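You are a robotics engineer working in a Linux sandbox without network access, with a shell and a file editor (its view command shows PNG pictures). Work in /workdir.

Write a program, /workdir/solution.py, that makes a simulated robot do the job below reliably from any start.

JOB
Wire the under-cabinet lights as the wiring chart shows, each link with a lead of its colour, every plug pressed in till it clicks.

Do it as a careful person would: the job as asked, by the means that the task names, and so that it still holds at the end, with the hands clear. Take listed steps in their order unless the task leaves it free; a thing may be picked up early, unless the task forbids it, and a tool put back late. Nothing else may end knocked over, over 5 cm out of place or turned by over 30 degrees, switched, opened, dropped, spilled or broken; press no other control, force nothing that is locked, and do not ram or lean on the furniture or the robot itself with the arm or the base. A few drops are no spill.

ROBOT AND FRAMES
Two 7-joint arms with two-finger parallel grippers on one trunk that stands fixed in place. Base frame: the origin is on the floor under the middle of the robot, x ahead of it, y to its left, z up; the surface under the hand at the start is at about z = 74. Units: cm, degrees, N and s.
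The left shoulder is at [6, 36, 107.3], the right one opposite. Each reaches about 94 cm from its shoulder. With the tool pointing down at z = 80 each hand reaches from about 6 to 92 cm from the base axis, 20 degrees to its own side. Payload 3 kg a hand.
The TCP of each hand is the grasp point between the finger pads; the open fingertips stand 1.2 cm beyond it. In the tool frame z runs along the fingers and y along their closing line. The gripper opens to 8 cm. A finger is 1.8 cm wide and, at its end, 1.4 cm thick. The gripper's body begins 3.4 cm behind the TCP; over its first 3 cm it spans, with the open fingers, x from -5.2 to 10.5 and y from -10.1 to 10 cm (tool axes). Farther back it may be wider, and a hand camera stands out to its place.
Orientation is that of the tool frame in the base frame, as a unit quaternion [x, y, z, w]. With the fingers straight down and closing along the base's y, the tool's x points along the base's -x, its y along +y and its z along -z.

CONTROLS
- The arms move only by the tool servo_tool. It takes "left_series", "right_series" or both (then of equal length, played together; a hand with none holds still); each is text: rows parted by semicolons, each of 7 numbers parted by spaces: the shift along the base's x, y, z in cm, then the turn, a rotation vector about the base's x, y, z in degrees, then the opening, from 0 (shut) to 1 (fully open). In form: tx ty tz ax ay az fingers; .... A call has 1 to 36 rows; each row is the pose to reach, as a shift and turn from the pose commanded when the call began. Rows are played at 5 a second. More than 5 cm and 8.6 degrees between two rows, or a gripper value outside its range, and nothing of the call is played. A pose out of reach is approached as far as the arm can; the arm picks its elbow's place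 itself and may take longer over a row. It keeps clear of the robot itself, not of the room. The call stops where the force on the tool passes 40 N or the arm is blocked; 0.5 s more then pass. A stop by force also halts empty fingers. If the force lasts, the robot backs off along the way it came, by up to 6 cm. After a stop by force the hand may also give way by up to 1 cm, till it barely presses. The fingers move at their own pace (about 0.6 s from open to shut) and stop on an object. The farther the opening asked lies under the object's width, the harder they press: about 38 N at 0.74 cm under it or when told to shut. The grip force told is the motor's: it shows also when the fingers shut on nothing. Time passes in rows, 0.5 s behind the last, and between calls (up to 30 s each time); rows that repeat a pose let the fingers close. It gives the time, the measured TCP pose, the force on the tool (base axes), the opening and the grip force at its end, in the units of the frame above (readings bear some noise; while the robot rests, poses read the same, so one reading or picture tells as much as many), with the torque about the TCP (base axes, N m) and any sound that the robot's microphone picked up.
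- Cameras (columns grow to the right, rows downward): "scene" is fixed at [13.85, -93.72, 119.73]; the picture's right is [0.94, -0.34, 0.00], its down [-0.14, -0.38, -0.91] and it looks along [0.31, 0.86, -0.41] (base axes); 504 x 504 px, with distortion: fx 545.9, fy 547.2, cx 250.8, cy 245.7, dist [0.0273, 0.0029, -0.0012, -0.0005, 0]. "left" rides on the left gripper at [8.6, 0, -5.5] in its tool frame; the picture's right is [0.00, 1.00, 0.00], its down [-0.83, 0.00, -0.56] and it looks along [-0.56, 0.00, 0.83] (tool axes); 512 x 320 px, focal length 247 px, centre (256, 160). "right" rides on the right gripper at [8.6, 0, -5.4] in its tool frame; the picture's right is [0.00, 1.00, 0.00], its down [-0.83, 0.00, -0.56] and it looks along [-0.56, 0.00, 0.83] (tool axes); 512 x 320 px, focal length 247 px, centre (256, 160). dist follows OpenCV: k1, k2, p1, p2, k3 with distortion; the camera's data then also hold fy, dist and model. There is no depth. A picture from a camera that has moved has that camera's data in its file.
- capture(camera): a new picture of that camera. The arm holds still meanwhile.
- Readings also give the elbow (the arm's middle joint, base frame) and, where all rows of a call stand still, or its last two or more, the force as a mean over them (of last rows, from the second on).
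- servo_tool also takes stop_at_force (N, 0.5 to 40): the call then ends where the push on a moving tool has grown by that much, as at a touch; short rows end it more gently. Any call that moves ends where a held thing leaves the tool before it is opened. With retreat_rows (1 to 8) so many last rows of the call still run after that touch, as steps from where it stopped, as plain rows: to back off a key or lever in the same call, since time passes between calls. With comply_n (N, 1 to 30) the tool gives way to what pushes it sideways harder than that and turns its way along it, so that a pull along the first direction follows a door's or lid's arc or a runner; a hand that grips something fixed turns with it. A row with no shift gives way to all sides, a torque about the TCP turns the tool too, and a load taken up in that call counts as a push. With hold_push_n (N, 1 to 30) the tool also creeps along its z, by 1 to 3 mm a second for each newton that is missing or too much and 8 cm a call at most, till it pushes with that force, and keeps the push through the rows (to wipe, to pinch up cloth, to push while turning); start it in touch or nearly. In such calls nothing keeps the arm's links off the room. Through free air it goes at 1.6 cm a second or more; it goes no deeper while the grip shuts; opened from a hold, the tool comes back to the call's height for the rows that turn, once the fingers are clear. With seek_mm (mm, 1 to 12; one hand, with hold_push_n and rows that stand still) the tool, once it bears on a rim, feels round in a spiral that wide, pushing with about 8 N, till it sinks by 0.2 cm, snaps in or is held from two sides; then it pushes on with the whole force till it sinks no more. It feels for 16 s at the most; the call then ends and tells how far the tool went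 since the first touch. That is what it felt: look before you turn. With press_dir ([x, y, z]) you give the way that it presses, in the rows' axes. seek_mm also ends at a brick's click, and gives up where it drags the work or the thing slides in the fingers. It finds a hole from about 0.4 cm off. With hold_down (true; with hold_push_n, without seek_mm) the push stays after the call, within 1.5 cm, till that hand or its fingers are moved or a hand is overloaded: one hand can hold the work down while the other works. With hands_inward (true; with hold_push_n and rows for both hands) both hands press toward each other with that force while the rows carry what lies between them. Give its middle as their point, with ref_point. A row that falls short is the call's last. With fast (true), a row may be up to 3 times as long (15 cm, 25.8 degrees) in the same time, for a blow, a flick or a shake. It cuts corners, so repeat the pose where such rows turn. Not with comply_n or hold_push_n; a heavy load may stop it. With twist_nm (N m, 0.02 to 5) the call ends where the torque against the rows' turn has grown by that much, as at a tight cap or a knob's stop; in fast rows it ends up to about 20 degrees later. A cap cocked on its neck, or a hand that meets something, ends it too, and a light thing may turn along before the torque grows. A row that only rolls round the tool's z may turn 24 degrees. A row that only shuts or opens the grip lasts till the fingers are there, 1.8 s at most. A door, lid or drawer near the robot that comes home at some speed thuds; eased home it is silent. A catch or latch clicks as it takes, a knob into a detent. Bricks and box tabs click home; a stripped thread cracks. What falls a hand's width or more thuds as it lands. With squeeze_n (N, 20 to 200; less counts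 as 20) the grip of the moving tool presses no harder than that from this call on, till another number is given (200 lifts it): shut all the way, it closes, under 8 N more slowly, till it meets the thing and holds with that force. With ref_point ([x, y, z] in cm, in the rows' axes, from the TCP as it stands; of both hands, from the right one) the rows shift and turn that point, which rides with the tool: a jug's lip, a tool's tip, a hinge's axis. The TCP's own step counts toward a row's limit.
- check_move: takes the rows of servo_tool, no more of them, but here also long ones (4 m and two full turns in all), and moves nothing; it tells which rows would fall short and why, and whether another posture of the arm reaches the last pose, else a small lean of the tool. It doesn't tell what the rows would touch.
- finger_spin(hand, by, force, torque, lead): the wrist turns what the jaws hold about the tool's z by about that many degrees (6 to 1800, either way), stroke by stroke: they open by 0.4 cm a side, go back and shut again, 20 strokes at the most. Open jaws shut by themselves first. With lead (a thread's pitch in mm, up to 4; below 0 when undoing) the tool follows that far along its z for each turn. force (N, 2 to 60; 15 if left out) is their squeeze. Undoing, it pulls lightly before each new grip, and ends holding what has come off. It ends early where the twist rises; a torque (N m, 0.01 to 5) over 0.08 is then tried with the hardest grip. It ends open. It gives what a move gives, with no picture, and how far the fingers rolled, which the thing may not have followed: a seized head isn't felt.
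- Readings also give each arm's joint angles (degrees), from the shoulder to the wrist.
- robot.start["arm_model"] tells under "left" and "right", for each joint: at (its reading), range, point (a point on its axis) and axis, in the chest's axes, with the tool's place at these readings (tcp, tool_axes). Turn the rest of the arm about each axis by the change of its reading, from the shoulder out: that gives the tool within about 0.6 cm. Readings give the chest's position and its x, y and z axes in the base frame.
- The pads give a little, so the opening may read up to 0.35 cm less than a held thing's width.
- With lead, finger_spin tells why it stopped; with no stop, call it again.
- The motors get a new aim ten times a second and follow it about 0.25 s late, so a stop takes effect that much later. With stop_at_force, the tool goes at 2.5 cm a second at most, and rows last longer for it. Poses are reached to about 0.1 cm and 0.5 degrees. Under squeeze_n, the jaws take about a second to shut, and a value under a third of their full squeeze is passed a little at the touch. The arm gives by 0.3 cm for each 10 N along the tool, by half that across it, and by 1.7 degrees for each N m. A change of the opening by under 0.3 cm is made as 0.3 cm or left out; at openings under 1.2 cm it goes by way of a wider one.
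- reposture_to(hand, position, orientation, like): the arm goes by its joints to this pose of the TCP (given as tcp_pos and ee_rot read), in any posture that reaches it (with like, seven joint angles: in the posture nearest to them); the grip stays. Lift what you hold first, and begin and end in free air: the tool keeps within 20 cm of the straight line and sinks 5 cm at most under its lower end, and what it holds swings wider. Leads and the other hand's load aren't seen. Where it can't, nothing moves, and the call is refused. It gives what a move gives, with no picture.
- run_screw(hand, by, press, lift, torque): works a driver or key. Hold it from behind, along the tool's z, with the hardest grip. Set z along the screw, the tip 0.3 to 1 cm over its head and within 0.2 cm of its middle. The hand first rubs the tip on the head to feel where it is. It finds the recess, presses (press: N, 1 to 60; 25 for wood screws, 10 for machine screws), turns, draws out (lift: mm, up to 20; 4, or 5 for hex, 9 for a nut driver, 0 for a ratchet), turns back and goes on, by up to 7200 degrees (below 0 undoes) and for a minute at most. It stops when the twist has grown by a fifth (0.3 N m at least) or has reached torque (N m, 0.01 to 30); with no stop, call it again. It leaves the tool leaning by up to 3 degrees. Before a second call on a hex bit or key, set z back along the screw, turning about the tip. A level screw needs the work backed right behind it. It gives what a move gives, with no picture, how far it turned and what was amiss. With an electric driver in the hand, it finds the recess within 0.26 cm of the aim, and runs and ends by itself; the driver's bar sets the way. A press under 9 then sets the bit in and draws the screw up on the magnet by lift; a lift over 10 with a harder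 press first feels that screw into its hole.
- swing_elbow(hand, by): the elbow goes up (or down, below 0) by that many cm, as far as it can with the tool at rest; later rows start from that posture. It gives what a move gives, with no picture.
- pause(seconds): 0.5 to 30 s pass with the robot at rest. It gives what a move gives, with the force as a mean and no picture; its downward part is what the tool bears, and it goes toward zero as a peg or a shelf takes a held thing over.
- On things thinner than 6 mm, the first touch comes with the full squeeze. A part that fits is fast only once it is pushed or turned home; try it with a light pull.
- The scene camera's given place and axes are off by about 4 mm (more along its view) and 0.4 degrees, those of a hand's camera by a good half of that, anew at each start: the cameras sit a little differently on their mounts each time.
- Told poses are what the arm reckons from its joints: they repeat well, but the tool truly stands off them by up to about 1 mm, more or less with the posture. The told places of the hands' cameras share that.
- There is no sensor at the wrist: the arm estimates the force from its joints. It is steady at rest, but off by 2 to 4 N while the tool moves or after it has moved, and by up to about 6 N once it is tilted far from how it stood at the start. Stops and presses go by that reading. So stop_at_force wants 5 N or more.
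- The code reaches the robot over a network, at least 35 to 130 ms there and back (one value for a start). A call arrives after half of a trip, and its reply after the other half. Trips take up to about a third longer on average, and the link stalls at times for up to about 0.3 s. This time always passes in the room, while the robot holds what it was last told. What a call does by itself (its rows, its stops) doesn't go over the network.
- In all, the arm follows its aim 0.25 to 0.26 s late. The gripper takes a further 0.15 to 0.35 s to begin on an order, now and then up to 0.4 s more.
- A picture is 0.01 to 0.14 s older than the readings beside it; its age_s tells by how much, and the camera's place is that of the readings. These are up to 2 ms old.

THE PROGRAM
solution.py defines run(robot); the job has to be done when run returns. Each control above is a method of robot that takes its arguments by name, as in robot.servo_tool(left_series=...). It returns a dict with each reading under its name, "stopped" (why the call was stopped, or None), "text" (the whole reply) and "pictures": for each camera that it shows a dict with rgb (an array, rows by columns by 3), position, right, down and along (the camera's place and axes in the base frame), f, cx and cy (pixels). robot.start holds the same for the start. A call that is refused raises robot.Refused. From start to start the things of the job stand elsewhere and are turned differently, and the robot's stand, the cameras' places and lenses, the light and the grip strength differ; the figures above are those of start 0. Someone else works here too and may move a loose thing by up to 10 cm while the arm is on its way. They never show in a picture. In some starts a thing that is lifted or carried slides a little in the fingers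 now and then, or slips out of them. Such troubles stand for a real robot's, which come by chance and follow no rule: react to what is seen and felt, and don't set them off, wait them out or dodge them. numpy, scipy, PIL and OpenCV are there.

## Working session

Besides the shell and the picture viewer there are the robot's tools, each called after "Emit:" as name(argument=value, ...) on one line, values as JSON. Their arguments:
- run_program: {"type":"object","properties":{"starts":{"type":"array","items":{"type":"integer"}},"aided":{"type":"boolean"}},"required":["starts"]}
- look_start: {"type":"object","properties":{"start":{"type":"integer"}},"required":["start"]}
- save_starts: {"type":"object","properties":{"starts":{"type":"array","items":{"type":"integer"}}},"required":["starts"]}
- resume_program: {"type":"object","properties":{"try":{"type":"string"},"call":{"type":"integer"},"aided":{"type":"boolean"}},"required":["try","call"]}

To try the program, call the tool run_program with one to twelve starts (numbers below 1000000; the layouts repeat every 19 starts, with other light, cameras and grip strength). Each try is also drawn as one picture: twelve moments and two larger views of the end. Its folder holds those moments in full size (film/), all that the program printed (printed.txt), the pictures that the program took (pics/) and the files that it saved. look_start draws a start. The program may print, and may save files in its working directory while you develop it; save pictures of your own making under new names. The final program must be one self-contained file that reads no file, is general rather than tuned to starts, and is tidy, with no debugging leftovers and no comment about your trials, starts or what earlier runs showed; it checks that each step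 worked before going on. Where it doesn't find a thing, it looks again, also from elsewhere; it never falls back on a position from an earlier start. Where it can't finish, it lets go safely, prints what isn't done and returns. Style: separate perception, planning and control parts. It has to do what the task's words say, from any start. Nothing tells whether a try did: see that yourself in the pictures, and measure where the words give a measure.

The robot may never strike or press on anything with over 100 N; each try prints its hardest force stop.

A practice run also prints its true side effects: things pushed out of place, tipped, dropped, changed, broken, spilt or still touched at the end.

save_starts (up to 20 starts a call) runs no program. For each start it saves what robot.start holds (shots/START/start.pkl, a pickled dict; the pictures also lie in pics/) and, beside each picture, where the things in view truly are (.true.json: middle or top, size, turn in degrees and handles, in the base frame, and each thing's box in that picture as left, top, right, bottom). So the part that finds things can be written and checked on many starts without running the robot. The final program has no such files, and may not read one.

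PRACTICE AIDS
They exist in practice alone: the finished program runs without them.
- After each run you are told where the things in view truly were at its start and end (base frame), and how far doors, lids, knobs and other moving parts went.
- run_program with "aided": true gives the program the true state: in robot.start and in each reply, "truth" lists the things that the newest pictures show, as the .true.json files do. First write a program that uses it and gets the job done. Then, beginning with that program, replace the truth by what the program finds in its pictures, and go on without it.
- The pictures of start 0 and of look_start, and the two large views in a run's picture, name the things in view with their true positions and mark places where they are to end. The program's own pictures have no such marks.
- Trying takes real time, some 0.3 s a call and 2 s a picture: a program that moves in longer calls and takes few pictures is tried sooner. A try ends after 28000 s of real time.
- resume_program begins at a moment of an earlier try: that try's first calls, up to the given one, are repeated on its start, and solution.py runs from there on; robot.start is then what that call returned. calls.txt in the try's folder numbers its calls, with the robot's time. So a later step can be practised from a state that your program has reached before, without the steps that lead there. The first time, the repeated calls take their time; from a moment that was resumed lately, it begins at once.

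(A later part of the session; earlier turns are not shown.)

```bash
cd /workdir && cat dev/p1_percept.py
```

```text
# ======================================================================================================
# Perception
# ======================================================================================================

def ramp(values, low, high):
    return np.clip((values - low) / (high - low), 0.0, 1.0)


WOOD = np.array([0.19, 0.28])       # the table's redness and yellowness in neutral light


class View:
    """A picture of a hand's camera. `mount` corrects the camera's place (cm) and axes (degrees)."""

    def __init__(self, picture, hand, tool_pose, width, mount):
        self.hand, self.mount, self.tool_pose, self.width = hand, mount, tool_pose, width
        self.told_origin = np.array(picture["position"], float)
        self.told_axes = np.array([picture["right"], picture["down"], picture["along"]], float).T
        self.focal, self.centre = picture["f"], np.array([picture["cx"], picture["cy"]])
        self.rgb = np.asarray(picture["rgb"])
        self.shape = self.rgb.shape[:2]
        self.free = ~self.cover([to_outer(tool_pose, box_corners(*box)) for box in finger_boxes(width)], 11)
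        self.features = self._features()
        self.maps = {}

    def _features(self):
        """Brightness, redness and yellowness as logarithms, each less that of the wooden table."""
        log = np.log(cv2.GaussianBlur(self.rgb.astype(np.float32), (0, 0), 0.6) + 10)
        features = np.dstack([log.mean(2), log[..., 0] - log[..., 1], log[..., 1] - log[..., 2]])
        samples = features[self.free][::7]
        wood = np.r_[np.median(samples[:, 0]), WOOD]
        for reach in (0.12, 0.07, 0.05):
            near = samples[np.linalg.norm(samples[:, 1:] - wood[1:], axis=1) < reach]
            wood = np.median(near, axis=0) if len(near) > 200 else wood
        return (features - wood).astype(np.float32)

    def camera(self, mount=None):
        mount = self.mount if mount is None else mount
        axes = self.told_axes @ Rotation.from_rotvec(mount[3:], degrees=True).as_matrix()
        return self.told_origin + self.told_axes @ mount[:3], axes

    def project(self, points, camera=None):
        """Pixel indices (column, row) of points, and their depths."""
        origin, axes = camera or self.camera()
        local = (np.asarray(points) - origin) @ axes
        depth = np.maximum(local[..., 2], 0.5)
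        return self.centre - 0.5 + self.focal * local[..., :2] / depth[..., None], depth

    def cover(self, solids, margin):
        """The pixels that convex solids, given by their corners, cover."""
        mask = np.zeros(self.shape, np.uint8)
        for corners in solids:
            pixels, depth = self.project(corners)
            if depth.max() > 0.5:
                cv2.fillConvexPoly(mask, cv2.convexHull(np.round(pixels).astype(np.int32)), 1)
        return cv2.dilate(mask, np.ones((margin, margin), np.uint8)) > 0

    def sample(self, image, points, usable=None):
        """Values of an image at points, and whether each could be seen."""
        pixels, _ = self.project(points)
        column, row = np.round(pixels[..., 0]).astype(int), np.round(pixels[..., 1]).astype(int)
        inside = (column >= 0) & (column < self.shape[1]) & (row >= 0) & (row < self.shape[0])
        column, row = np.where(inside, column, 0), np.where(inside, row, 0)
        return image[row, column], inside & (self.free if usable is None else usable)[row, column]

    def colour_map(self, colour, board):
        """How much each pixel looks like a lead of this colour, and the pixels where that tells something."""
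        if colour not in self.maps:
            light, red, yellow = np.moveaxis(self.features, 2, 0)
            grey = -self.features[..., 1:] @ WOOD / (WOOD @ WOOD)
            neutral = ramp(-grey, -2.2, -1.7) * ramp(-red, -0.1, 0.0)
            likeness = {
                "red": ramp(red, 0.15, 0.55) * ramp(-yellow, -0.25, -0.05),
                "blue": ramp(grey, 1.15, 2.7),
                "white": ramp(grey, 0.25, 0.75) * neutral * ramp(light, -0.25, 0.1),
                "black": neutral * np.maximum(ramp(grey, 0.2, 0.7) * ramp(-light, -0.2, 0.1), ramp(-light, 0.6, 1.0)),
            }[colour]
            alike = {"white": ("light", "mixed"), "black": ("dark", "mixed")}.get(colour, ())
            solids = [to_outer(board.pose, box_corners((box[0], box[2], PLATE[4]), (box[1], box[3], box[4])))
                      for box, shade in DEVICES if shade in alike]
            self.maps[colour] = likeness.astype(np.float32), self.free & ~self.cover(solids, 5)
        return self.maps[colour]


# ---------------------------------------------------------------------------------------- the board

def board_pattern():
    """Points of the board with the weights that their brightness and yellowness get in a match."""
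    points, weights = [], []
    for (x0, x1, y0, y1, top), shade in DEVICES[:-1]:
        if shade != "mixed":
            for x, y in itertools.product((x0 + 0.7, x1 - 0.7), np.linspace(y0 + 0.6, y1 - 0.6, 6)):
                points.append((x, y, top))
                weights.append((1.0 if shade == "light" else -2.5, -1.0))
    for y in np.linspace(-39, 39, 30):
        points += [(0.4, y, PLATE[4]), (8.7, y, PLATE[4]), (-1.2, y, 0.0)]
        weights += [(0.0, 2.0), (0.0, 1.0), (0.0, -1.0)]
    for x, y in itertools.product((2.0, 4.0), (23.6, 10.0, -11.3, -25.1, 39.0, -38.5)):
        points.append((x, y, PLATE[4]))
        weights.append((0.0, 3.0))
    return np.array(points), np.array(weights)


def find_board(views):
    """The board's rough pose, by matching its pattern of light, dark and orange parts; None if not seen."""
    cell, pad = 0.4, 115
    points, weights = board_pattern()
    xs, ys = np.arange(30, 85, cell), np.arange(-40, 40, cell)
    wide = np.meshgrid(xs[0] + cell * np.arange(-pad, len(xs) + pad),
                       ys[0] + cell * np.arange(-pad, len(ys) + pad), indexing="ij")
    layers = {}
    for height in np.unique(points[:, 2]):
        grid = np.dstack([*wide, np.full_like(wide[0], TABLE_Z + height)])
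        total, count = 0.0, 0.0
        for view in views:
            values, seen = view.sample(view.features[..., ::2], grid)
            total, count = total + np.clip(values, -0.6, 0.6) * seen[..., None], count + seen[..., None]
        layers[height] = total / np.maximum(count, 1)
    best = (0.0, None)
    for yaw in np.arange(-20, 20.1, 0.8):
        match = np.zeros((len(xs), len(ys)))
        cells = pad + np.round(points @ turn("z", yaw).T / cell).astype(int)
        for (i, j, _), height, weight in zip(cells, points[:, 2], weights):
            match += layers[height][i:i + len(xs), j:j + len(ys)] @ weight
        i, j = np.unravel_index(match.argmax(), match.shape)
        best = max(best, (match[i, j], (xs[i], ys[j], TABLE_Z, yaw)), key=lambda item: item[0])
    return Board(*best[1]) if best[0] > 0.12 * np.abs(weights).sum() else None


HOLE_CELL = 0.05
HOLE_GRID = np.dstack([*np.mgrid[-70:71, -70:71] * HOLE_CELL, np.zeros((141, 141))])


def hole_map(view, guess):
    """How much each point of a level grid around a guessed socket looks like its dark hole; None if not in view."""
    pixels, depth = view.project(guess + HOLE_GRID)
    if depth[70, 70] > 42 or not view.sample(view.free, guess + HOLE_GRID[55:86:5, 55:86:5])[1].all():
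        return None
    pixels = pixels.astype(np.float32)
    patch = cv2.remap(np.exp(view.features[..., 0]), pixels[..., 0], pixels[..., 1], cv2.INTER_CUBIC,
                      borderMode=cv2.BORDER_REPLICATE)
    surround = cv2.morphologyEx(patch, cv2.MORPH_CLOSE, cv2.getStructuringElement(cv2.MORPH_ELLIPSE, (25, 25)))
    return cv2.GaussianBlur(1 - patch / surround, (0, 0), 3.0)


def find_hole(view, guess, reach):
    """The pixel of a socket's hole near a guessed point, or None."""
    dark, distance = hole_map(view, guess), np.linalg.norm(HOLE_GRID, axis=2)
    if dark is None:
        return None
    peak = np.unravel_index(np.where(distance < reach, dark, -1).argmax(), dark.shape)
    if dark[peak] < 0.2 or distance[peak] > reach - 2 * HOLE_CELL:
        return None
    mass = np.maximum(dark - 0.6 * dark[peak], 0) * (np.linalg.norm(HOLE_GRID - HOLE_GRID[peak], axis=2) < 0.5)
    return view.project(guess + np.tensordot(mass, HOLE_GRID, 2) / mass.sum())[0]


def align_board(board, views):
    """The pose near a rough one at which all sockets together best meet dark holes; print beside them does not."""
    maps = {name: [hole_map(view, board.socket(name)) for view in views] for name in PLAIN_SOCKETS}
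    maps = {name: cv2.GaussianBlur(np.mean([dark for dark in darks if dark is not None] or [HOLE_GRID[..., 2]], axis=0),
                                   (0, 0), 2.0) for name, darks in maps.items()}
    best = (-1.0, board)
    for yaw in np.arange(-3.5, 3.6, 0.25):
        turned = Board(*board.place + [0, 0, 0, yaw])
        match = sum(ndimage.shift(dark, (board.socket(name) - turned.socket(name))[:2] / HOLE_CELL, order=0)
                    for name, dark in maps.items())
        peak = np.unravel_index(match.argmax(), match.shape)
        best = max(best, (match[peak], Board(*turned.place + np.r_[HOLE_GRID[peak], 0])), key=lambda item: item[0])
    return best[1]


def refine_board(board, views, mounts):
    """Fit the board's pose and the cameras' mounts to the holes seen. None, where they do not bear the fit out."""
    spread = np.array([5, 5, 0.03, 5] + 2 * [0.15, 0.15, 0.15, 0.2, 0.2, 0.2])
    prior = np.r_[board.place[:2], TABLE_Z, board.place[3], np.zeros(12)]
    for mount in mounts.values():
        mount[:] = 0.0
    board = align_board(board, views)
    for reach in (0.8, 0.6):
        holes = [(view, name, find_hole(view, board.socket(name), reach)) for view in views for name in PLAIN_SOCKETS]
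        holes = [hole for hole in holes if hole[2] is not None]
        if len(holes) < 8:
            return None

        def misfit(values):
            trial, mount = Board(*values[:4]), dict(zip(HANDS, values[4:].reshape(2, 6)))
            return np.array([view.project(trial.socket(name), view.camera(mount[view.hand]))[0] - pixel
                             for view, name, pixel in holes]) / 0.8

        fit = least_squares(lambda values: np.r_[misfit(values).ravel(), (values - prior) / spread],
                            np.r_[board.place, mounts["left"], mounts["right"]], loss="soft_l1", x_scale=spread)
        board = Board(*fit.x[:4])
        mounts["left"][:], mounts["right"][:] = fit.x[4:].reshape(2, 6)
    agreeing = [name for (_, name, _), error in zip(holes, misfit(fit.x)) if np.linalg.norm(error) < 2.5]
    in_view = sum(hole_map(view, board.socket(name)) is not None for view in views for name in PLAIN_SOCKETS)
    note("board", board.place, len(agreeing), in_view, mounts)
    return board if len(set(agreeing)) >= 6 and len(agreeing) > 0.7 * in_view else None


# ---------------------------------------------------------------------------------------- the plugs

# Probes around a plug's outline: (back from the tip, sideways), in groups with a weight each.
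PROBES = (
    (0.75, [(back, side) for back in (1.4, 2.3, 3.2) for side in (-0.4, 0.0, 0.4)]),
    (0.25, [(back, 0.0) for back in (4.0, 4.5, 5.0, 5.5)]),
    (-0.45, [(back, side) for back in (1.5, 2.3, 3.1) for side in (-1.2, 1.2)]),
    (-0.30, [(0.3, -0.6), (0.3, 0.6), (-0.5, 0.0), (-0.9, 0.0)]),
    (-0.25, [(back, side) for back in (4.6, 5.2) for side in (-0.75, 0.75)]),
)


def plug_scores(views, board, colour, centres, axes):
    """How well plugs at these poses agree with the pictures, up to 1, and from how many views they are seen."""
    total, count = 0.0, 0.0
    for view in views:
        likeness, usable = view.colour_map(colour, board)
        sideways = unit(np.cross(axes, centres - view.camera()[0]))
        score, share = 0.0, None
        for weight, probes in PROBES:
            back, side = np.array(probes).T[..., None]
            points = centres[..., None, :] + (BODY_MIDDLE - back) * axes[..., None, :] + side * sideways[..., None, :]
            values, seen = view.sample(likeness, points, usable)
            score = score + weight * ((values * seen).sum(-1) + 0.02) / (seen.sum(-1) + 0.06)
            share = seen.mean(-1) ** 2 if share is None else share
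        total, count = total + score * share, count + share
    return total / np.maximum(count, 0.8), count


def ring(radius, back):
    angles = np.arange(8) * np.pi / 4
    return np.c_[radius * np.cos(angles), radius * np.sin(angles), np.full(8, -back)]


# A plug's parts in its own frame: the corners of a convex core, and how far the part stands out around it.
BODY_PART = (box_corners((-0.45, -0.45, -BODY_END + 0.2), (0.45, 0.45, -PIN_END - 0.2)), BODY_HALF - 0.45)
RELIEF_PART = (np.r_[ring(0.42, BODY_END), ring(0.27, RELIEF_END)], 0.0)
PIN_PART = (np.array([(0.0, 0.0, -0.25), (0.0, 0.0, -PIN_END)]), 0.3)


def outline_distance(view, camera, pixels, frame, part):
    """Signed distance (pixels) from the outline of a plug's part."""
    corners, depth = view.project(to_outer(frame, part[0]), camera)
    corners = corners[cv2.convexHull(corners.astype(np.float32), returnPoints=False)[:, 0]]
    edges, offsets = np.roll(corners, -1, axis=0) - corners, pixels[:, None] - corners
    share = np.clip((offsets * edges).sum(-1) / np.maximum((edges ** 2).sum(-1), 1e-9), 0, 1)
    distance = np.sqrt(((offsets - share[..., None] * edges) ** 2).sum(-1).min(1))
    inside = (edges[:, 0] * offsets[..., 1] - edges[:, 1] * offsets[..., 0] > 0).all(1)
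    return np.where(inside, -distance, distance) - part[1] * view.focal / depth.mean()


def coloured_distance(view, camera, pixels, frame):
    return np.minimum(*(outline_distance(view, camera, pixels, frame, part) for part in (BODY_PART, RELIEF_PART)))


def outline_patch(view, board, colour, frame, band):
    """The telling pixels within a band (cm) of a plug's outline, with their likeness to its colour."""
    likeness, usable = view.colour_map(colour, board)
    (middle, end), depth = view.project(to_outer(frame, [(0, 0, -BODY_MIDDLE), (0, 0, -RELIEF_END + 0.3)]))
    scale, camera = view.focal / depth[0], view.camera()
    span = np.arange(-int(3.2 * scale), int(3.2 * scale) + 1, 1 + int(scale // 18))
    pixels = np.dstack(np.meshgrid(span + int(middle[0]), span + int(middle[1]))).reshape(-1, 2)
    pixels = pixels[((pixels >= 0) & (pixels < view.shape[::-1])).all(1)]
    distance = coloured_distance(view, camera, pixels, frame)
    on_pin = (outline_distance(view, camera, pixels, frame, PIN_PART) < 0.1 * scale) & (distance > -0.1 * scale)
    on_cord = (pixels - end) @ (end - middle) > 0
    pixels = pixels[(np.abs(distance) < band * scale) & ~on_pin & ~on_cord & usable[pixels[:, 1], pixels[:, 0]]]
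    return view, camera, pixels, likeness[pixels[:, 1], pixels[:, 0]]


def refine_plug(views, board, plug, lying):
    """Fit a plug's outline to the pictures; a lying plug is kept flat on the table."""
    if lying:
        plug = plug.with_pose(np.r_[plug.centre[:2], board.place[2] + BODY_HALF], unit(plug.axis * [1, 1, 0]), 0.0)
    free = np.array([1, 1, not lying, not lying, 1, not lying])
    spread = np.array([1.5, 1.5, 1.5, 0.6, 0.6, 2.0, 0.15])

    def moved(values):
        moves = values[:6] * free
        axis = unit(plug.axis + moves[3:5] @ np.array(across(plug.axis)))
        return plug.with_pose(plug.centre + moves[:3], axis, np.degrees(moves[5]))

    def misfit(values):
        frame = moved(values).frame()
        return np.concatenate([values / spread] + [
            0.5 - 0.5 * np.tanh((coloured_distance(view, camera, pixels, frame) - values[6]) / softness) - likeness
            for view, camera, pixels, likeness in patches])

    for band, softness in ((0.8, 2.5), (0.5, 1.5), (0.35, 1.2)):
        patches = [outline_patch(view, board, plug.colour, plug.frame(), band) for view in views]
        patches = [patch for patch in patches if len(patch[2]) > 30]
        if not patches:
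            return Plug(plug.colour, plug.centre, plug.axis, score=0.0)
        starts = [np.array([0, 0, 0, 0, 0, roll, 0]) + 1e-3 for roll in np.radians([0, -15, 15, -30, 30, 45])]
        start = min(starts, key=lambda values: (misfit(values) ** 2).sum())
        plug = moved(least_squares(misfit, start, x_scale=0.1 * spread, max_nfev=10, ftol=1e-3).x)
    plug.score = float(plug_scores(views, board, plug.colour, plug.centre, plug.axis)[0])
    return plug


def sphere_directions(count):
    k = np.arange(count) + 0.5
    height, angle = 1 - 2 * k / count, k * np.pi * (3 - np.sqrt(5))
    return np.c_[np.sqrt(1 - height ** 2)[:, None] * np.c_[np.cos(angle), np.sin(angle)], height]


def find_plugs(views, board, colour, low, high, lying):
    """The plugs of a colour within a box, best first. With `lying`, only those flat on the table."""
    cell = 0.3
    heights = [board.place[2] + BODY_HALF] if lying else np.arange(low[2], high[2], cell)
    grid = np.stack(np.meshgrid(np.arange(low[0], high[0], cell), np.arange(low[1], high[1], cell), heights,
                                indexing="ij"), -1).astype(np.float32)
    total, count = 0.0, 0.0
    for view in views:
        likeness, usable = view.colour_map(colour, board)
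        scale = view.focal / np.linalg.norm(view.camera()[0] - (np.add(low, high) / 2))
        blobs = cv2.GaussianBlur(likeness, (0, 0), 0.36 * scale) - 0.6 * cv2.GaussianBlur(likeness, (0, 0), 1.5 * scale)
        values, seen = view.sample(blobs, grid, usable)
        total, count = total + values * seen, count + seen
    least_views = 1 if lying else 2
    thickness = total / np.maximum(count, 1) * (count >= least_views) + 0.01 * count
    peaks = (thickness == ndimage.maximum_filter(thickness, 5)) & (thickness > 0.4)
    if lying:
        angles = np.radians(np.arange(0, 360, 10))
        axes = np.c_[np.cos(angles), np.sin(angles), np.zeros_like(angles)]
    else:
        axes = sphere_directions(300)
    guesses = []
    for peak in grid[peaks][np.argsort(-thickness[peaks])[:60]]:
        centres = peak + np.multiply.outer([-0.8, -0.4, 0.0, 0.4, 0.8], axes)
        scores, _ = plug_scores(views, board, colour, centres, np.broadcast_to(axes, centres.shape))
        i, j = np.unravel_index(scores.argmax(), scores.shape)
        guesses.append(Plug(colour, centres[i, j], axes[j], score=scores[i, j]))
    plugs, random = [], np.random.default_rng(0)
    level = np.array([1, 1, not lying])
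    for plug in sorted(guesses, key=lambda plug: -plug.score)[:24]:
        for spread in (0.3, 0.15):
            centres = plug.centre + np.r_[[np.zeros(3)], random.normal(0, spread, (200, 3)) * level]
            axes = unit(plug.axis + np.r_[[np.zeros(3)], random.normal(0, 0.4 * spread, (200, 3)) * level])
            scores, seen_from = plug_scores(views, board, colour, centres, axes)
            best = np.argsort(-scores)[:6]
            plug = Plug(colour, centres[best].mean(0), unit(axes[best].mean(0)), score=scores[best].mean())
        if plug.score > 0.55 and seen_from[best[0]] > least_views - 0.6:
            plugs.append(plug)
    return distinct(plugs)


def distinct(plugs):
    """The plugs, best first, without those that take up the room of a better one."""
    kept = []
    for plug in sorted(plugs, key=lambda plug: -plug.score):
        if all(np.linalg.norm(plug.centre - other.at([1.5, 2.3, 3.3, 4.5]), axis=1).min() > 1.1 for other in kept):
            kept.append(plug)
    return kept


def trace_cord(views, board, plug):
    """Points 1 cm apart along the cord that leaves a plug: the smooth run that best agrees with the pictures."""
    maps = [(view, *view.colour_map(plug.colour, board)) for view in views]
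    maps = [(view, cv2.GaussianBlur(likeness, (0, 0), 1.3) - 0.7 * cv2.GaussianBlur(likeness, (0, 0), 9.0), usable)
            for view, likeness, usable in maps]
    bends = np.concatenate([np.zeros((1, 2)), ring(0.15, 0)[:, :2], ring(0.32, 0)[:, :2], ring(0.55, 0)[:, :2]])
    runs, headings, scores = plug.at([RELIEF_END])[None], -plug.axis[None], np.zeros(1)
    for _ in range(20):
        headings = unit(headings[:, None] + bends @ np.stack(across(headings), 1)).reshape(-1, 3)
        runs = np.repeat(runs, len(bends), axis=0)
        headings[:, 2] = np.maximum(headings[:, 2], board.place[2] + CORD_RADIUS - runs[:, -1, 2])
        headings = unit(headings)
        points = runs[:, -1] + headings
        values, seen = np.array([view.sample(ridges, points, usable) for view, ridges, usable in maps]).swapaxes(0, 1)
        scores = ((scores[:, None] - 0.5 * (bends ** 2).sum(1)).ravel() - 0.01 * (points[:, 2] - board.place[2])
                  + (values * seen).sum(0) / (seen.sum(0) + 0.5))
        order = np.argsort(-scores)[:6000]
        _, firsts = np.unique(np.round(np.c_[points, headings][order] / 0.3), axis=0, return_index=True)
        kept = order[np.sort(firsts)[:600]]
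        runs, headings, scores = np.concatenate([runs, points[:, None]], 1)[kept], headings[kept], scores[kept]
    return runs[0]


def is_missing(views, board, plug):
    """Whether the pictures show that a plug is not at its place."""
    values = []
    for view in views:
        likeness, usable = view.colour_map(plug.colour, board)
        sideways = unit(np.cross(plug.axis, plug.centre - view.camera()[0]))
        points = plug.at(np.arange(1.6, RELIEF_END, 0.3))[:, None] + np.multiply.outer([-0.25, 0.0, 0.25], sideways)
        samples, seen = view.sample(likeness, points, usable)
        values += list(samples.max(1)[seen.all(1)])
    return len(values) >= 5 and np.mean(values) < 0.55


def points_from(plug, seated):
    """Whether the cord leaves a plug in such a way that it can reach a seated one."""
    return np.linalg.norm(plug.at(RELIEF_END + 8) - seated.at(RELIEF_END)) < 15


def oddness(one, other):
    """How unlike the two ends of a lead at rest, side by side and parallel, two plugs are."""
    return (abs(one.gap(other) - PLUG_SPACING) + abs((other.centre - one.centre) @ one.axis)
            + 4 * np.linalg.norm(other.axis - one.axis))


def pair_up(plugs):
    """The pairs of plugs that look like the two ends of one lead."""
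    pairs = [pair for pair in itertools.combinations(plugs, 2) if pair[0].colour == pair[1].colour]
    leads = []
    for pair in sorted(pairs, key=lambda pair: oddness(*pair) - 6 * (pair[0].score + pair[1].score)):
        if oddness(*pair) < 6 and not any(plug in lead for lead in leads for plug in pair):
            leads.append(pair)
    return leads
```

```bash
cd /workdir && cat dev/p3_control.py; sed -n 1,210p dev/p4_job.py
```

```text
# ======================================================================================================
# Control
# ======================================================================================================

class Setback(Exception):
    """A step did not work out."""


class Refusal(Setback):
    """The robot refused a call; nothing moved."""


class Rig:
    """The robot's controls, in terms of poses, with its newest readings."""

    def __init__(self, robot):
        self.robot, self.readings = robot, dict(robot.start)
        self.mounts = {hand: np.zeros(6) for hand in HANDS}
        self.opening = {hand: FULL_WIDTH for hand in HANDS}
        self.sounds = []
        chest = make_pose(self.readings["chest position"], np.array(self.readings["chest axes"]).T)
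        self.arms = {hand: Arm(robot.start["arm_model"][hand], chest, SIDE[hand]) for hand in HANDS}

    def call(self, control, **arguments):
        try:
            reply = getattr(self.robot, control)(**arguments)
        except self.robot.Refused as refusal:
            raise Refusal(f"{control} was refused: {refusal}") from None
        self.readings.update(reply)
        self.sounds += [sound for line in reply["text"].splitlines() if line.startswith("heard")
                        for sound in re.findall("snap|pop", line)]
        return reply

    def pose(self, hand):
        return make_pose(self.readings[hand + "_tcp_pos"],
                         Rotation.from_quat(self.readings[hand + "_ee_rot"]).as_matrix())

    def joints(self, hand):
        return self.readings[hand + "_joint angles"]

    def width(self, hand):
        return self.readings[hand + "_gripper_width"]

    def holds_plug(self, hand):
        return self.opening[hand] == 0 and 1.0 < self.width(hand) < 1.9

    def view(self, hand):
        picture = self.call("capture", camera=hand)["pictures"][hand]
        return View(picture, hand, self.pose(hand), self.width(hand), self.mounts[hand])

    def series(self, hand, poses):
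        """The rows that lead the hand through poses, as an argument of servo_tool."""
        start, poses = self.pose(hand), np.array(poses)
        rows = np.c_[poses[:, :3, 3] - start[:3, 3], rotation_vector(poses[:, :3, :3] @ start[:3, :3].T),
                     np.full(len(poses), self.opening[hand] / FULL_WIDTH)]
        return {hand + "_series": ";".join(" ".join(f"{value:.3f}" for value in row) for row in rows)}

    def in_reach(self, hand, poses):
        """Whether the arm can follow a path from where it stands."""
        poses = subdivide([self.pose(hand), *poses], 40.0, 50.0)
        return "every row is in reach" in self.call("check_move", **self.series(hand, poses))["text"]

    def follow(self, hand, poses, step=4.0, angle=7.5, **options):
        """Move through poses. Gives why the move was stopped, or None."""
        rows = subdivide([self.pose(hand), *poses], step, angle)
        while rows:
            turned = pose_gap(self.pose(hand), np.array(rows[:36]))[1]
            count = max(1, int(np.argmax(np.r_[turned, 180] > 150)))
            part, rows = subdivide([self.pose(hand), rows[0]], 4.8, 8.3) + rows[1:count], rows[count:]
            part, rows = part[:36], part[36:] + rows
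            stopped = self.call("servo_tool", **self.series(hand, part), **options)["stopped"]
            if stopped:
                return stopped
        return None

    def go(self, hand, poses, **options):
        """Move through poses, which must succeed. A move that begins under load ends short, and is then completed."""
        for rest, within in ((poses, 0.25), (poses[-1:], 0.6)):
            stopped = self.follow(hand, rest, **options)
            distance, angle = pose_gap(self.pose(hand), poses[-1])
            if not stopped and distance < within and angle < 3.0:
                return
            if stopped or distance > 3.0:
                break
        raise Setback(f"the {hand} hand did not arrive: {stopped or 'it fell short'}")

    def stay(self, hand, rows, **options):
        return self.call("servo_tool", **self.series(hand, [self.pose(hand)] * rows), **options)["stopped"]

    def seek(self, hand):
        """Feel downward for a hole and press into it. Tells whether the tool sank in."""
        felt = self.stay(hand, 3, hold_push_n=25, seek_mm=6, press_dir=[0, 0, -1]) or ""
        went = re.search(r"first touch: \[[^]]*, (\S+)\]", self.readings["text"])
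        return "sank" in felt or bool(went) and float(went[1]) < -0.25

    def set_fingers(self, hand, width):
        self.opening[hand] = width
        self.stay(hand, 4)

    def reposture(self, hand, pose, joints, halvings=2):
        """Go by the joints from one high pose to another; a way that is refused is tried in halves."""
        try:
            self.call("reposture_to", hand=hand, position=pose[:3, 3].tolist(),
                      orientation=Rotation.from_matrix(pose[:3, :3]).as_quat().tolist(), like=list(map(float, joints)))
        except Refusal:
            if not halvings:
                raise
            middle = (np.array(self.joints(hand)) + joints) / 2
            rotation = self.arms[hand].forward(middle[None])[0][0, :3, :3]
            via = gate_over(make_pose((self.pose(hand)[:3, 3] + pose[:3, 3]) / 2 + 4 * UP, rotation))
            self.reposture(hand, via, middle, halvings - 1)
            self.reposture(hand, pose, joints, halvings - 1)
        if pose_gap(self.pose(hand), pose)[0] > 1.5:
            raise Setback(f"the {hand} arm did not reach its new posture")


# ======================================================================================================
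# The job
# ======================================================================================================

def note(*words):
    pass


class Wiring:
    """Finds the board and the leads, and plugs one lead after the other in."""

    STEPS, PATIENCE = 60, 12        # at most so many steps in all, and so many in vain for one plug

    def __init__(self, robot):
        self.rig = Rig(robot)
        self.planner = Planner(self.rig.arms)
        self.board = None
        self.loose = []             # plugs last seen lying on the table
        self.survey_due = False     # whether they may have been moved since
        self.seated = {}            # socket -> plug
        self.failures = dict.fromkeys(COLOURS, 0)       # steps since a plug of each colour last went in
        self.parked = set()
        self.inspection_due = False

    # ------------------------------------------------------------------------------------ getting about

    def obstacles(self, without=(), cords=()):
        def kept(plug):
            return all(plug.gap(other) > 1.2 for other in without)

        pairs = [(self.seated[a], self.seated[b]) for _, a, b in LINKS if {a, b} <= set(self.seated)]
        loose = list(filter(kept, self.loose))
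        return Obstacles(self.board, filter(kept, self.seated.values()), loose,
                         [cord_between(*pair) for pair in pairs + pair_up(loose)] + list(cords))

    def rise(self, hand):
        """Up to where the arm may swing freely; where the straight way is barred, toward the hand's own side."""
        for share in (0.0, 0.4, 0.8):
            pose = self.rig.pose(hand)
            pose[:2, 3] += share * ([48.0, 15.0 * SIDE[hand]] - pose[:2, 3])
            if pose[2, 3] < GATE_Z - 3:
                self.rig.follow(hand, [at_height(pose, max(pose[2, 3], LOOSE_CARRY_Z)), gate_over(pose)])
            if self.rig.pose(hand)[2, 3] > LOOSE_CARRY_Z - 1:
                return
        raise Setback(f"the {hand} hand cannot rise")

    def park(self, hand):
        if hand not in self.parked:
            self.rise(hand)
            place = make_pose([32.0, 62.0 * SIDE[hand], GATE_Z + 6], turn("z", 45 * SIDE[hand]) @ DOWN)
            self.rig.reposture(hand, place, [-45.0, -25.0, 0.0, 140.0, 0.0, 60.0, 0.0])
            self.parked.add(hand)

    def enter(self, entry, path, obstacles):
        """Bring a hand to its gate, with the other one out of the way. Tells whether it can follow a path from there."""
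        rig, hand = self.rig, entry.hand
        self.park(HANDS[1 - HANDS.index(hand)])
        self.rise(hand)
        self.parked.discard(hand)
        try:
            rig.reposture(hand, entry.gate, entry.joints, halvings=1)
        except Setback:
            return False
        rig.opening[hand] = FULL_WIDTH
        return self.planner.can_follow(hand, rig.joints(hand), [entry.gate, *path], obstacles) and rig.in_reach(hand, path)

    def look(self, poses, hands=HANDS):
        """Pictures from those of the viewpoints that are in reach."""
        obstacles, views = self.obstacles(), []
        for entry in self.planner.tours(sorted(hands, key=self.parked.__contains__), poses, obstacles):
            if self.enter(entry, poses, obstacles):
                for pose in poses:
                    self.rig.go(entry.hand, [pose])
                    views.append(self.rig.view(entry.hand))
                return views
        half = len(poses) // 2
        return self.look(poses[:half], hands) + self.look(poses[half:], hands) if half else []

    # ------------------------------------------------------------------------------------ finding things

    def locate_board(self):
        """Find the board, fit it to its sockets with both hands' cameras, and note the leads before it."""
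        overviews = []
        for attempt, y in enumerate((0.0, -20.0, 20.0, -8.0, 8.0)):
            self.park("left")
            self.rise("right")
            self.parked.discard("right")
            self.rig.reposture("right", make_pose([42.0, y, GATE_Z], turn("y", -10) @ DOWN), [35, 10, 0, 125, 0, 60, 35])
            overviews.append(self.rig.view("right"))
            self.board = find_board(overviews)
            if self.board:
                self.planner.variety = 0.5 * attempt
                views = [view for hand in HANDS[::-1] for view in
                         self.look(self.socket_viewpoints(SIDE[hand]) + self.table_viewpoints(SIDE[hand]), [hand])]
                self.board = refine_board(self.board, views, self.rig.mounts)
            if self.board:
                return self.note_loose(views)
        raise Setback("the board and its sockets are not to be seen")

    def socket_viewpoints(self, side):
        middle, end = (4.0, 15.0) if side > 0 else (-14.0, -27.0)
        at, nearer = self.board.point, self.planner.chance(1)[0]
        return [viewpoint(at((7, middle, 4)), -35 * side, 60 + 5 * nearer, 22 - nearer),
                viewpoint(at((8, middle + 4 * side, 4)), 0, 80, 23 - nearer),
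                viewpoint(at((7, end, 4)), 35 * side, 62 + 5 * nearer, 21 - nearer)]

    def table_viewpoints(self, side):
        shift = self.planner.chance(2) * [3, -4]
        return [viewpoint(self.board.point((-14 + shift[0], (y + shift[1]) * side, 0)), 0, elevation, 34)
                for y, elevation in ((33, 82), (11, 70))]

    def board_viewpoints(self, side):
        return [viewpoint(self.board.point((5, y * side, 5)), azimuth * side, elevation, 27)
                for y, azimuth, elevation in ((27, 25, 42), (20, -25, 50), (3, 20, 38))]

    def note_loose(self, views, around=None):
        """Note the plugs that lie on the worktop, or on the part of it around a place."""
        low, high = to_outer(self.board.pose, standing_box(WORKTOP))
        if around is not None:
            low, high = np.maximum(low, around - 11), np.minimum(high, around + 11)
        if (high - low)[:2].min() > 2:
            found = [plug for colour in COLOURS for plug in find_plugs(views, self.board, colour, low, high, True)]
            self.loose = distinct([plug for plug in found if plug.score > 0.68]
                                  + [plug for plug in self.loose if box_distance(plug.centre, low, high) > 0])
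        note("loose", [(p.colour, p.centre[:2].round(1).tolist(), round(float(p.score), 2)) for p in self.loose])

    def survey(self):
        views = [view for side in (-1, 1) for view in self.look(self.table_viewpoints(side))]
        self.note_loose(views)
        self.survey_due = False
        return views

    def free_plugs(self, views, colour, low, high):
        """The plugs of a colour within a box, in any pose, that are not in a socket."""
        def free(plug):
            return all(np.linalg.norm((plug.centre - other.centre) / [1.3, 1.3, 4.0]) > 1 for other in self.seated.values())

        low = np.r_[low[:2], self.board.place[2] + 0.4]
        plugs = [plug for plug in find_plugs(views, self.board, colour, low, high, False) if plug.score > 0.62 and free(plug)]
        plugs = distinct([refine_plug(views, self.board, plug, False) for plug in plugs[:8]])
        note("free", [(to_inner(self.board.pose, [p.centre])[0].round(1).tolist(), p.axis.round(2).tolist(), round(p.roll), round(p.score, 2)) for p in plugs if p.score > 0.5])
        return [plug for plug in plugs if plug.score > 0.68 and free(plug)]

    def look_around(self, colour, target, lift):
        """The free plugs of a colour around a place, and the pictures that show them."""
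        bearing, views = self.planner.variety * self.planner.random.uniform(-10, 10), []
        for angles in (((-50, 52), (0, 45), (50, 52), (0, 80)), ((-75, 68), (0, 92), (75, 68), (0, 110))):
            if len(views) < 3:
                views += self.look([viewpoint(target, azimuth + bearing, elevation, 18 + elevation / 10 + lift)
                                    for azimuth, elevation in angles])
        if len(views) < 2:
            return [], views
        self.note_loose(views, target)
        return self.free_plugs(views, colour, target - [14, 16, 0], target + [14, 16, 8]), views

    def leads_unplugged(self, colour):
        return sum(link[0] == colour and not self.taken(link) for link in LINKS)

    def resting_leads(self, colour):
        """The loose leads of a colour, each with the number of others that lie on it."""
        leads = pair_up(self.loose)
        return [(lead, sum(covers(other, lead) for other in leads)) for lead in leads if lead[0].colour == colour]

    def find_tethered(self, colour, socket):
        """The free plug of the lead whose other plug sits in this socket, or None, and pictures that show it."""
        seated, alone = self.seated[socket], not self.leads_unplugged(colour)
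        for offset, lift in (((-6.0, 0.0, -2.5), 0.0), ((2.0, 0.0, 0.0), 4.0)):
            plugs, views = self.look_around(colour, self.board.point(np.add(SOCKETS[socket], offset)), lift)
            paired = sum((lead for lead in pair_up(plugs) if oddness(*lead) < 3), ())
            plugs = [plug for plug in plugs if alone and plug.gap(seated) < CORD_LENGTH or points_from(plug, seated)
                     and (plug.axis[2] < -0.2 or self.failures[colour] > 1 and plug not in paired)]
            if plugs:
                return max(plugs, key=lambda plug: plug.score - 0.3 * plug.axis[2]), views
        return None, []

    def find_stray(self, colour, views, known):
        """Up to two plugs of a lead that does not lie as leads at rest do, and pictures that show them."""
        def stray(plugs):
            return [plug for plug in plugs if all(plug.gap(other) > 1.2 for other in known)]

        views = views + [view for side in (-1, 1) for view in self.look(self.board_viewpoints(side))]
        low, high = to_outer(self.board.pose, [(WORKTOP[0], WORKTOP[2], 0), (CHART_FOOT + 3, WORKTOP[3], 10)])
        lying = [plug for plug in self.loose if plug.colour == colour]
        for guess in distinct(stray(self.free_plugs(views, colour, low, high) + lying))[:4]:
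            plugs, views = self.look_around(colour, guess.centre, 4.0 * (guess.centre[0] > self.board.place[0]))
            if stray(plugs):
                return sorted(stray(plugs), key=guess.gap)[:2], views
        return [], []

    def find_loose(self, colour, socket):
        """Plugs of an unplugged lead, each facing the way its cord bends, and pictures of them. A stray comes first."""
        random = self.planner.random.random
        views = self.survey() if self.survey_due or not self.resting_leads(colour) else []
        leads = self.resting_leads(colour)
        doubted = views and self.planner.variety * random() > 0.8
        if not leads or doubted or views and len(leads) < self.leads_unplugged(colour) and random() < 0.7:
            plugs, views = self.find_stray(colour, views, [] if doubted else [plug for lead, _ in leads for plug in lead])
            cords = [trace_cord(views, self.board, plug) for plug in plugs]
            if plugs:
                return [plug.facing(cord[15] - cord[4]) for plug, cord in zip(plugs, cords)], views
        if not leads:
            raise Setback(f"no loose {colour} lead is to be seen")
        costs = [np.linalg.norm((lead[0].centre + lead[1].centre) / 2 - self.board.socket(socket)) / 30 + 2 * covered
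                 for lead, covered in leads]
        (one, other), _ = leads[np.argmin(costs + 2 * self.planner.chance(len(leads)))]
        return [one.facing(other.centre - one.centre), other.facing(one.centre - other.centre)], []

    def inspect(self):
        """Look at the sockets, and forget the plugs that are not in them."""
```

```bash
cd /workdir && sed -n 210,440p dev/p4_job.py; cat dev/build.py dev/hook.py dev/resume.py dev/tr.py dev/vv.py; cat tmp/e27.py
```

```text
        """Look at the sockets, and forget the plugs that are not in them."""
        views = [view for side in (-1, 1) for view in self.look(self.board_viewpoints(side))]
        self.inspection_due = False
        self.seated = {socket: plug for socket, plug in self.seated.items() if not is_missing(views, self.board, plug)}
        note("inspect", len(views), list(self.seated))

    # ------------------------------------------------------------------------------------ handling a plug

    def approach(self, transfers):
        """Bring a hand over its plug, in the best way that the arm can follow. Gives that way, or None."""
        obstacles = self.obstacles()
        for transfer in cheapest_first(transfers)[:8]:
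            if self.enter(transfer.entry, [transfer.hover, transfer.frame @ transfer.grip, *transfer.carry], obstacles):
                note("transfer", transfer.entry.hand, round(transfer.entry.cost, 2), "slant", round(np.degrees(np.arctan2(-transfer.grip[0, 2], transfer.grip[2, 2]))), "offset", transfer.grip[0, 3], "droll", round(float(np.degrees(np.arccos(np.clip(transfer.frame[:3, 1] @ transfer.plug.frame()[:3, 1], -1, 1))))), "grasp z", transfer.hover[:3, 2].round(2), "end z", transfer.carry[-1][:3, 2].round(2), len(transfers), "goal y", transfer.goal.frame()[:3, 1].round(2))
                self.rig.go(transfer.entry.hand, [transfer.hover])
                return transfer
        return None

    def aim(self, transfer, views):
        """The plug's frame after a last look from the hand that is to take it."""
        plug, newest = transfer.plug, self.rig.view(transfer.entry.hand)
        seen = refine_plug(views + [newest], self.board, plug, plug.lying)
        score, seen_from = plug_scores([newest], self.board, seen.colour, seen.centre, seen.axis)
        note("hover", seen.centre - plug.centre, seen.axis - plug.axis, round(seen.score, 2), round(float(score), 2), round(float(seen_from), 2))
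        note_truth(seen)
        if score < 0.45 and (seen_from > 0.6 or not views):
            raise Setback("the plug is no longer where it was")
        closing = unit(transfer.frame[:3, 1] - seen.axis * (transfer.frame[:3, 1] @ seen.axis))
        return make_pose(seen.at(0), np.c_[np.cross(closing, seen.axis), closing, seen.axis])

    def grasp(self, hand, frame, grip):
        """Shut the fingers on what lies in this frame."""
        rig, tool = self.rig, frame @ grip
        rig.opening[hand] = APPROACH_WIDTH
        rig.go(hand, [backed_off(frame, tool, distance) for distance in (6.0, 3.0)], step=2.0)
        rig.follow(hand, [tool], step=0.5, stop_at_force=8)
        if pose_gap(rig.pose(hand), tool)[0] > 0.6:
            raise Setback("something is in the fingers' way")
        rig.set_fingers(hand, 0.0)

    def check_hold(self, hand):
        if not self.rig.holds_plug(hand):
            raise Setback("the fingers hold no plug")

    def find_socket(self, hand, over, inward):
        """Feel for the socket under the held plug, and push the plug into it."""
        rig, width, snaps = self.rig, self.rig.width(hand), self.rig.sounds.count("snap")
        for offset in (0.0, -0.7, 0.7):
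            if offset:
                rig.go(hand, [at_height(rig.pose(hand), over[2, 3]), shifted(over, offset * inward)], step=1.0)
            sank = rig.seek(hand)
            note("seek", offset, (rig.pose(hand)[:3, 3] - over[:3, 3]).round(2), "turned", pose_gap(rig.pose(hand), over)[1].round(1), "w", rig.width(hand), sank, rig.sounds.count("snap") > snaps)
            if rig.sounds.count("snap") > snaps:
                return
            if abs(rig.width(hand) - width) > 0.2:
                raise Setback("the plug has slipped in the fingers")
            if sank:
                return
        raise Setback("the plug does not find its socket")

    def press_home(self, hand, grip):
        """Press the held plug in till it clicks. One that stops short stands in its socket, and is gripped anew."""
        rig, over, snaps = self.rig, self.rig.pose(hand), self.rig.sounds.count("snap")
        inward = -np.sign(grip[0, 3]) * (over @ np.linalg.inv(grip))[:3, 0]
        self.find_socket(hand, over, inward)
        for deeper in (0.15, 0.35, 0.0):
            if rig.sounds.count("snap") == snaps:
                anew = shifted(over, deeper * inward - (OVER_SOCKET + 0.25) * UP)
                rig.set_fingers(hand, RELEASE_WIDTH)
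                rig.go(hand, [anew], step=0.4, angle=2.0)
                rig.set_fingers(hand, 0.0)
                self.check_hold(hand)
                rig.follow(hand, [shifted(anew, -3.4 * UP)], step=0.12, stop_at_force=34)
                note("regrip", deeper, (rig.pose(hand)[:3, 3] - over[:3, 3]).round(2), rig.readings[hand + "_wrist_torque"], rig.sounds.count("snap") > snaps)
        if rig.sounds.count("snap") == snaps:
            raise Setback("the plug does not go home")

    def put_back(self, hand, way):
        """Carry a held plug back along the way that it came."""
        way = subdivide([way[0], *way], 1.0, 6.0)
        distance, angle = pose_gap(self.rig.pose(hand), np.array(way))
        back = way[np.argmin(distance + angle / 10)::-1]
        if len(back) < 3 or not self.rig.follow(hand, back[:-2], step=2.5):
            self.rig.follow(hand, back[-2:], step=0.5, stop_at_force=8)

    def let_go(self, hand, grip):
        rig = self.rig
        rig.set_fingers(hand, max(RELEASE_WIDTH, rig.width(hand) + 0.6))
        pose = rig.pose(hand)
        frame = pose @ np.linalg.inv(grip)
        rig.follow(hand, [backed_off(frame, pose, 2.0), backed_off(frame, pose, 6.0)], step=1.5, stop_at_force=12)
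        self.rise(hand)

    def plug_in(self, transfer, frame, socket):
        """Take the plug in this frame to a socket and press it in. If that fails, it is put back. The hand ends clear."""
        rig, hand, way = self.rig, transfer.entry.hand, []
        try:
            self.grasp(hand, frame, transfer.grip)
            self.check_hold(hand)
            way = [rig.pose(hand), shifted(rig.pose(hand), 2.0 * UP), *transfer.carry[1:]]
            rig.go(hand, way[1:2], step=0.4)
            self.check_hold(hand)
            self.loose = [plug for plug in self.loose if plug.gap(transfer.plug) > 1.2]
            self.seated.pop(socket, None)
            rig.go(hand, way[2:], step=2.5)
            self.check_hold(hand)
            dev_view(self.rig, hand)
            self.press_home(hand, transfer.grip)
            self.seated[socket] = transfer.goal
        except Setback:
            if way and rig.holds_plug(hand):
                self.put_back(hand, way)
            raise
        finally:
            self.let_go(hand, transfer.grip)

    # ------------------------------------------------------------------------------------ mending a bad lie

    def lay_out(self, plug):
        """Lift a loose lead by its cord and draw it out in free room before the board."""
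        self.survey_due = True
        _, views = self.look_around(plug.colour, plug.at(RELIEF_END + 4) * [1, 1, 0] + plug.centre[2] * UP, 3.0)
        cord = trace_cord(views, self.board, plug)
        note("LAY OUT", to_inner(self.board.pose, cord[::4]).round(1).tolist())
        own = [other for other in self.loose if other.colour == plug.colour and other.gap(plug) < 8]
        obstacles = self.obstacles(own)
        transfer = self.approach(self.planner.lay_downs(plug, cord, obstacles))
        if not transfer:
            raise Setback("no way is found to take the lead")
        hand = transfer.entry.hand
        try:
            self.grasp(hand, shifted(transfer.frame, -0.4 * UP), transfer.grip)
            self.rig.go(hand, transfer.carry, step=2.0)
        finally:
            self.let_go(hand, transfer.grip)

    def reseat(self, socket, free):
        """Pull a lead's only seated plug, lift the lead and plug it in again, so that its free plug lands anew."""
        seated, self.inspection_due = self.seated[socket], True
        if free:
            seated = seated.facing(unit((free.centre - seated.centre) * [1, 1, 0]) + 0.5 * seated.frame()[:3, 1])
        free = free or Plug(seated.colour, seated.centre + 7 * seated.frame()[:3, 1] - 4 * UP, seated.axis)
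        note("RESEAT", seated.frame()[:3, 1].round(2))
        transfer = self.approach(self.planner.transfers(
            seated, socket, self.obstacles([seated, free], [tether(seated, free)[4:]]), self.obstacles([seated, free]), False))
        if not transfer:
            raise Setback("no way is found to take the lead")
        self.plug_in(transfer, transfer.frame, socket)
        self.loose = [plug for plug in self.loose if plug.gap(free) > 1.2]

    # ------------------------------------------------------------------------------------ the links

    def taken(self, link):
        return [socket for socket in link[1:] if socket in self.seated]

    def open_links(self):
        return [link for link in LINKS if len(self.taken(link)) < 2]

    def begin_link(self, colour, socket):
        """Bring a plug of an unplugged lead into a socket, or else lay that lead out where this can be done."""
        plugs, views = self.find_loose(colour, socket)
        transfer = self.failures[colour] % 4 != 3 and self.approach(
            [transfer for plug in plugs for transfer in
             self.planner.transfers(plug, socket, self.obstacles([plug]), self.obstacles(plugs), False)])
        if transfer:
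            self.plug_in(transfer, self.aim(transfer, views), socket)
            self.loose = [plug for plug in self.loose if all(plug.gap(taken) > 1.2 for taken in plugs)]
        else:
            self.lay_out(plugs[0])

    def finish_link(self, colour, taken, empty):
        """Bring the free plug of a half-done link into its socket, or else let it land where this can be done."""
        plug, views = self.find_tethered(colour, taken)
        plug and note_truth(plug)
        transfer = plug and self.failures[colour] % 4 != 3 and self.approach(self.planner.transfers(
            plug, empty, self.obstacles([plug], [tether(self.seated[taken], plug)]), self.obstacles([plug]), True))
        if transfer:
            self.plug_in(transfer, self.aim(transfer, views), empty)
        else:
            self.reseat(taken, plug)

    def next_link(self):
        """The link to work on. A half-done one comes first, so that the plugs of like leads are not mixed up."""
        def urgency(link):
            covered = min((covered for _, covered in self.resting_leads(link[0])), default=1)
            return 2 * self.failures[link[0]] // self.PATIENCE, not self.taken(link), covered

        return min((link for link in self.open_links() if self.failures[link[0]] < self.PATIENCE), key=urgency, default=None)

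    def advance(self, link):
        """Do the next step of a link. Each failure varies the next plan more."""
        colour, taken, before, pops = link[0], self.taken(link), len(self.seated), self.rig.sounds.count("pop")
        self.planner.variety = min(0.4 * self.failures[colour], 2.0)
        note("=====", link, self.failures[colour])
        try:
            if taken:
                self.finish_link(colour, taken[0], link[2] if taken[0] == link[1] else link[1])
            else:
                self.begin_link(colour, link[1])
        except Setback as setback:
            self.survey_due = True
            note("SETBACK", setback)
            dev_scene(self.rig)
        self.inspection_due |= self.rig.sounds.count("pop") > pops
        self.failures[colour] = 0 if len(self.seated) > before else self.failures[colour] + 1

    def work(self):
        try:
            self.locate_board()
            for _ in range(self.STEPS):
                if self.inspection_due or not self.next_link():
                    self.inspect()
                if not self.next_link():
                    break
                self.advance(self.next_link())
        except Setback as setback:
            print(setback)
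        for hand in HANDS:
            try:
                self.park(hand)
            except Setback as setback:
                print(setback)
        for colour, first, second in self.open_links():
            print(f"Not done: the {colour} link between {first} and {second}.")


def run(robot):
    Wiring(robot).work()
import sys,glob
s=''.join(open(f).read() for f in sorted(glob.glob('/workdir/dev/p[0-9]_*.py')))
if 'final' not in sys.argv:
    s+='\n'+open('/workdir/dev/rec.py').read()+open('/workdir/dev/hook.py').read()
    for a in sys.argv[1:]: s+='\n'+(open(a).read() if a.endswith('.py') else a)+'\n'
open('/workdir/solution.py','w').write(s); compile(s,'solution.py','exec'); print(len(s.split('\n')),'lines')
_run=run
def run(robot):
    global note,note_truth,dev_view,dev_scene
    np.set_printoptions(precision=2,suppress=True,linewidth=250)
    rec=Rec(robot); note=rec.note
    def note_truth(p):
        T=[t for t in (rec.truth or []) if 'plug' in t['name']]
        if T:
            t=min(T,key=lambda t:np.linalg.norm(p.at(2.4)-t['centre']))
            note('truth',t['name'],t['centre'],'yaw',t.get('yaw'),'tilt',t.get('tilt'),'| err',p.at(2.4)-t['centre'],'mine az %.0f tilt %.0f'%(np.degrees(np.arctan2(p.axis[1],p.axis[0])),np.degrees(np.arccos(-p.axis[2]))))
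    def dev_view(rig,h): rig.view(h)
    def dev_scene(rig): rig.call('capture',camera='scene')
    try: _run(rec)
    except Exception:
        import traceback; note(traceback.format_exc()); print(traceback.format_exc()[-600:])
    finally: rec.save()
def restore(robot,run,seated=()):
    s=_pk.load(open('/workdir/shots/0/start.pkl','rb'))
    for k in s:
        if k not in robot.start and k!='truth': robot.start[k]=s[k]
    w=Wiring(robot); line=[l for l in open(f'/workdir/runs/{run}/trace.txt') if l.startswith('board [')][-1]
    w.board=Board(*map(float,re.search(r'board \[(.*?)\]',line)[1].split()))
    for h in HANDS: w.rig.mounts[h][:]=eval(re.search(h+r"': array\((\[.*?\])",line)[1])
    for col,sock,roll in seated: w.seated[sock]=w.board.seated_plug(col,sock).rolled(roll)
    for h in HANDS:
        if abs(w.rig.pose(h)[1,3])>58: w.parked.add(h)
    return w
def carry_on(robot,run,seated,steps=60):
    w=restore(robot,run)
    for col,sock,y in seated: w.seated[sock]=w.board.seated_plug(col,sock).facing(np.array([y[0],y[1],0.]),1.0)
    w.survey_due=True; w.locate_board=lambda:None; w.STEPS=steps
    return w
import sys,re
# compact trace: python dev/tr.py RUN [from_call] [to_call]
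lo=int(sys.argv[2]) if len(sys.argv)>2 else 0; hi=int(sys.argv[3]) if len(sys.argv)>3 else 1e9
n=0; cap=None; prev=''
for l in open(f'/workdir/runs/{sys.argv[1]}/trace.txt'):
    l=l.rstrip(); m=re.match(r'  (\d+) ',l)
    if m: n=int(m.group(1))
    c=re.search(r'capture \w+ #(\d+)',l)
    if c: cap=c.group(1)
    if lo<=n<=hi:
        if not m:
            if not l.startswith(('inspect','loose')) or 'all' in sys.argv: print(f'[{n} #{cap}]',l[:230])
        elif "stop_at_force': 8" in prev and "4 rows'}" in l: print(f'[{n}] closed w',re.search(r' w (\S+)',l).group(1))
        elif ('STOP' in l and 'seek_mm' not in l) or 'leant' in l or 'pop' in l or 'thud' in l or 'fall short' in l: print(f'[{n}]',re.sub(r'; the commanded.*?one','',l[l.find('STOP') if 'STOP' in l else l.find('}'):])[:170])
    prev=l
exec(open('/workdir/dev/load.py').read())
L=loadlog(sys.argv[1]); idx=[i for i in eval(sys.argv[2]) if i<len(L)]; sc=float(sys.argv[4]) if len(sys.argv)>4 else 1
ims=[]
for i in idx:
    im=L[i][2]['rgb'][:,:,::-1]
    im=np.ascontiguousarray(im if L[i][1]=='scene' else im[::-1,::-1]); im=cv2.resize(im,None,fx=sc,fy=sc,interpolation=cv2.INTER_AREA if sc<1 else cv2.INTER_CUBIC)
    cv2.putText(im,f'#{i} {L[i][1][0]} c{L[i][0]}',(4,im.shape[0]-6),0,0.5,(0,255,255),1); ims.append(im)
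cv2.imwrite('/workdir/tmp/v.png',mont(ims,int(sys.argv[3]) if len(sys.argv)>3 else 4)); print(len(L))
def _run(robot):
    w=restore(robot,RUN); rig=w.rig; h=[h for h in HANDS if rig.width(h)<2][0]; rig.opening[h]=0.0
    grip=grip_pose(34,.93); start=rig.pose(h); b=w.board
    s=b.seated_plug('white','sink IN'); fr=s.frame()@make_pose(np.zeros(3),turn('z',np.arange(0,360,10.))); H=fr@grip
    home=H[np.argmax(H[:,:2,2]@[np.cos(np.radians(10)),-np.sin(np.radians(10))])]; over=shifted(home,(OVER_SOCKET+PIN_END)*UP)
    hub=b.socket('hub 1'); at=lambda x,y,z: make_pose([hub[0]+x,hub[1]+y,z],over[:3,:3])
    back=False
    for route in ROUTES:
        way=[at_height(start,90.)]+[at(*p) for p in route]+[over]
        rig.go(h,way[:-1],step=2.5); rig.view(h); rig.go(h,way[-1:],step=2.5); rig.view(h); rig.call('capture',camera='scene')
        if route is not ROUTES[-1]: rig.go(h,way[-2::-1]+[start],step=2.5)
```

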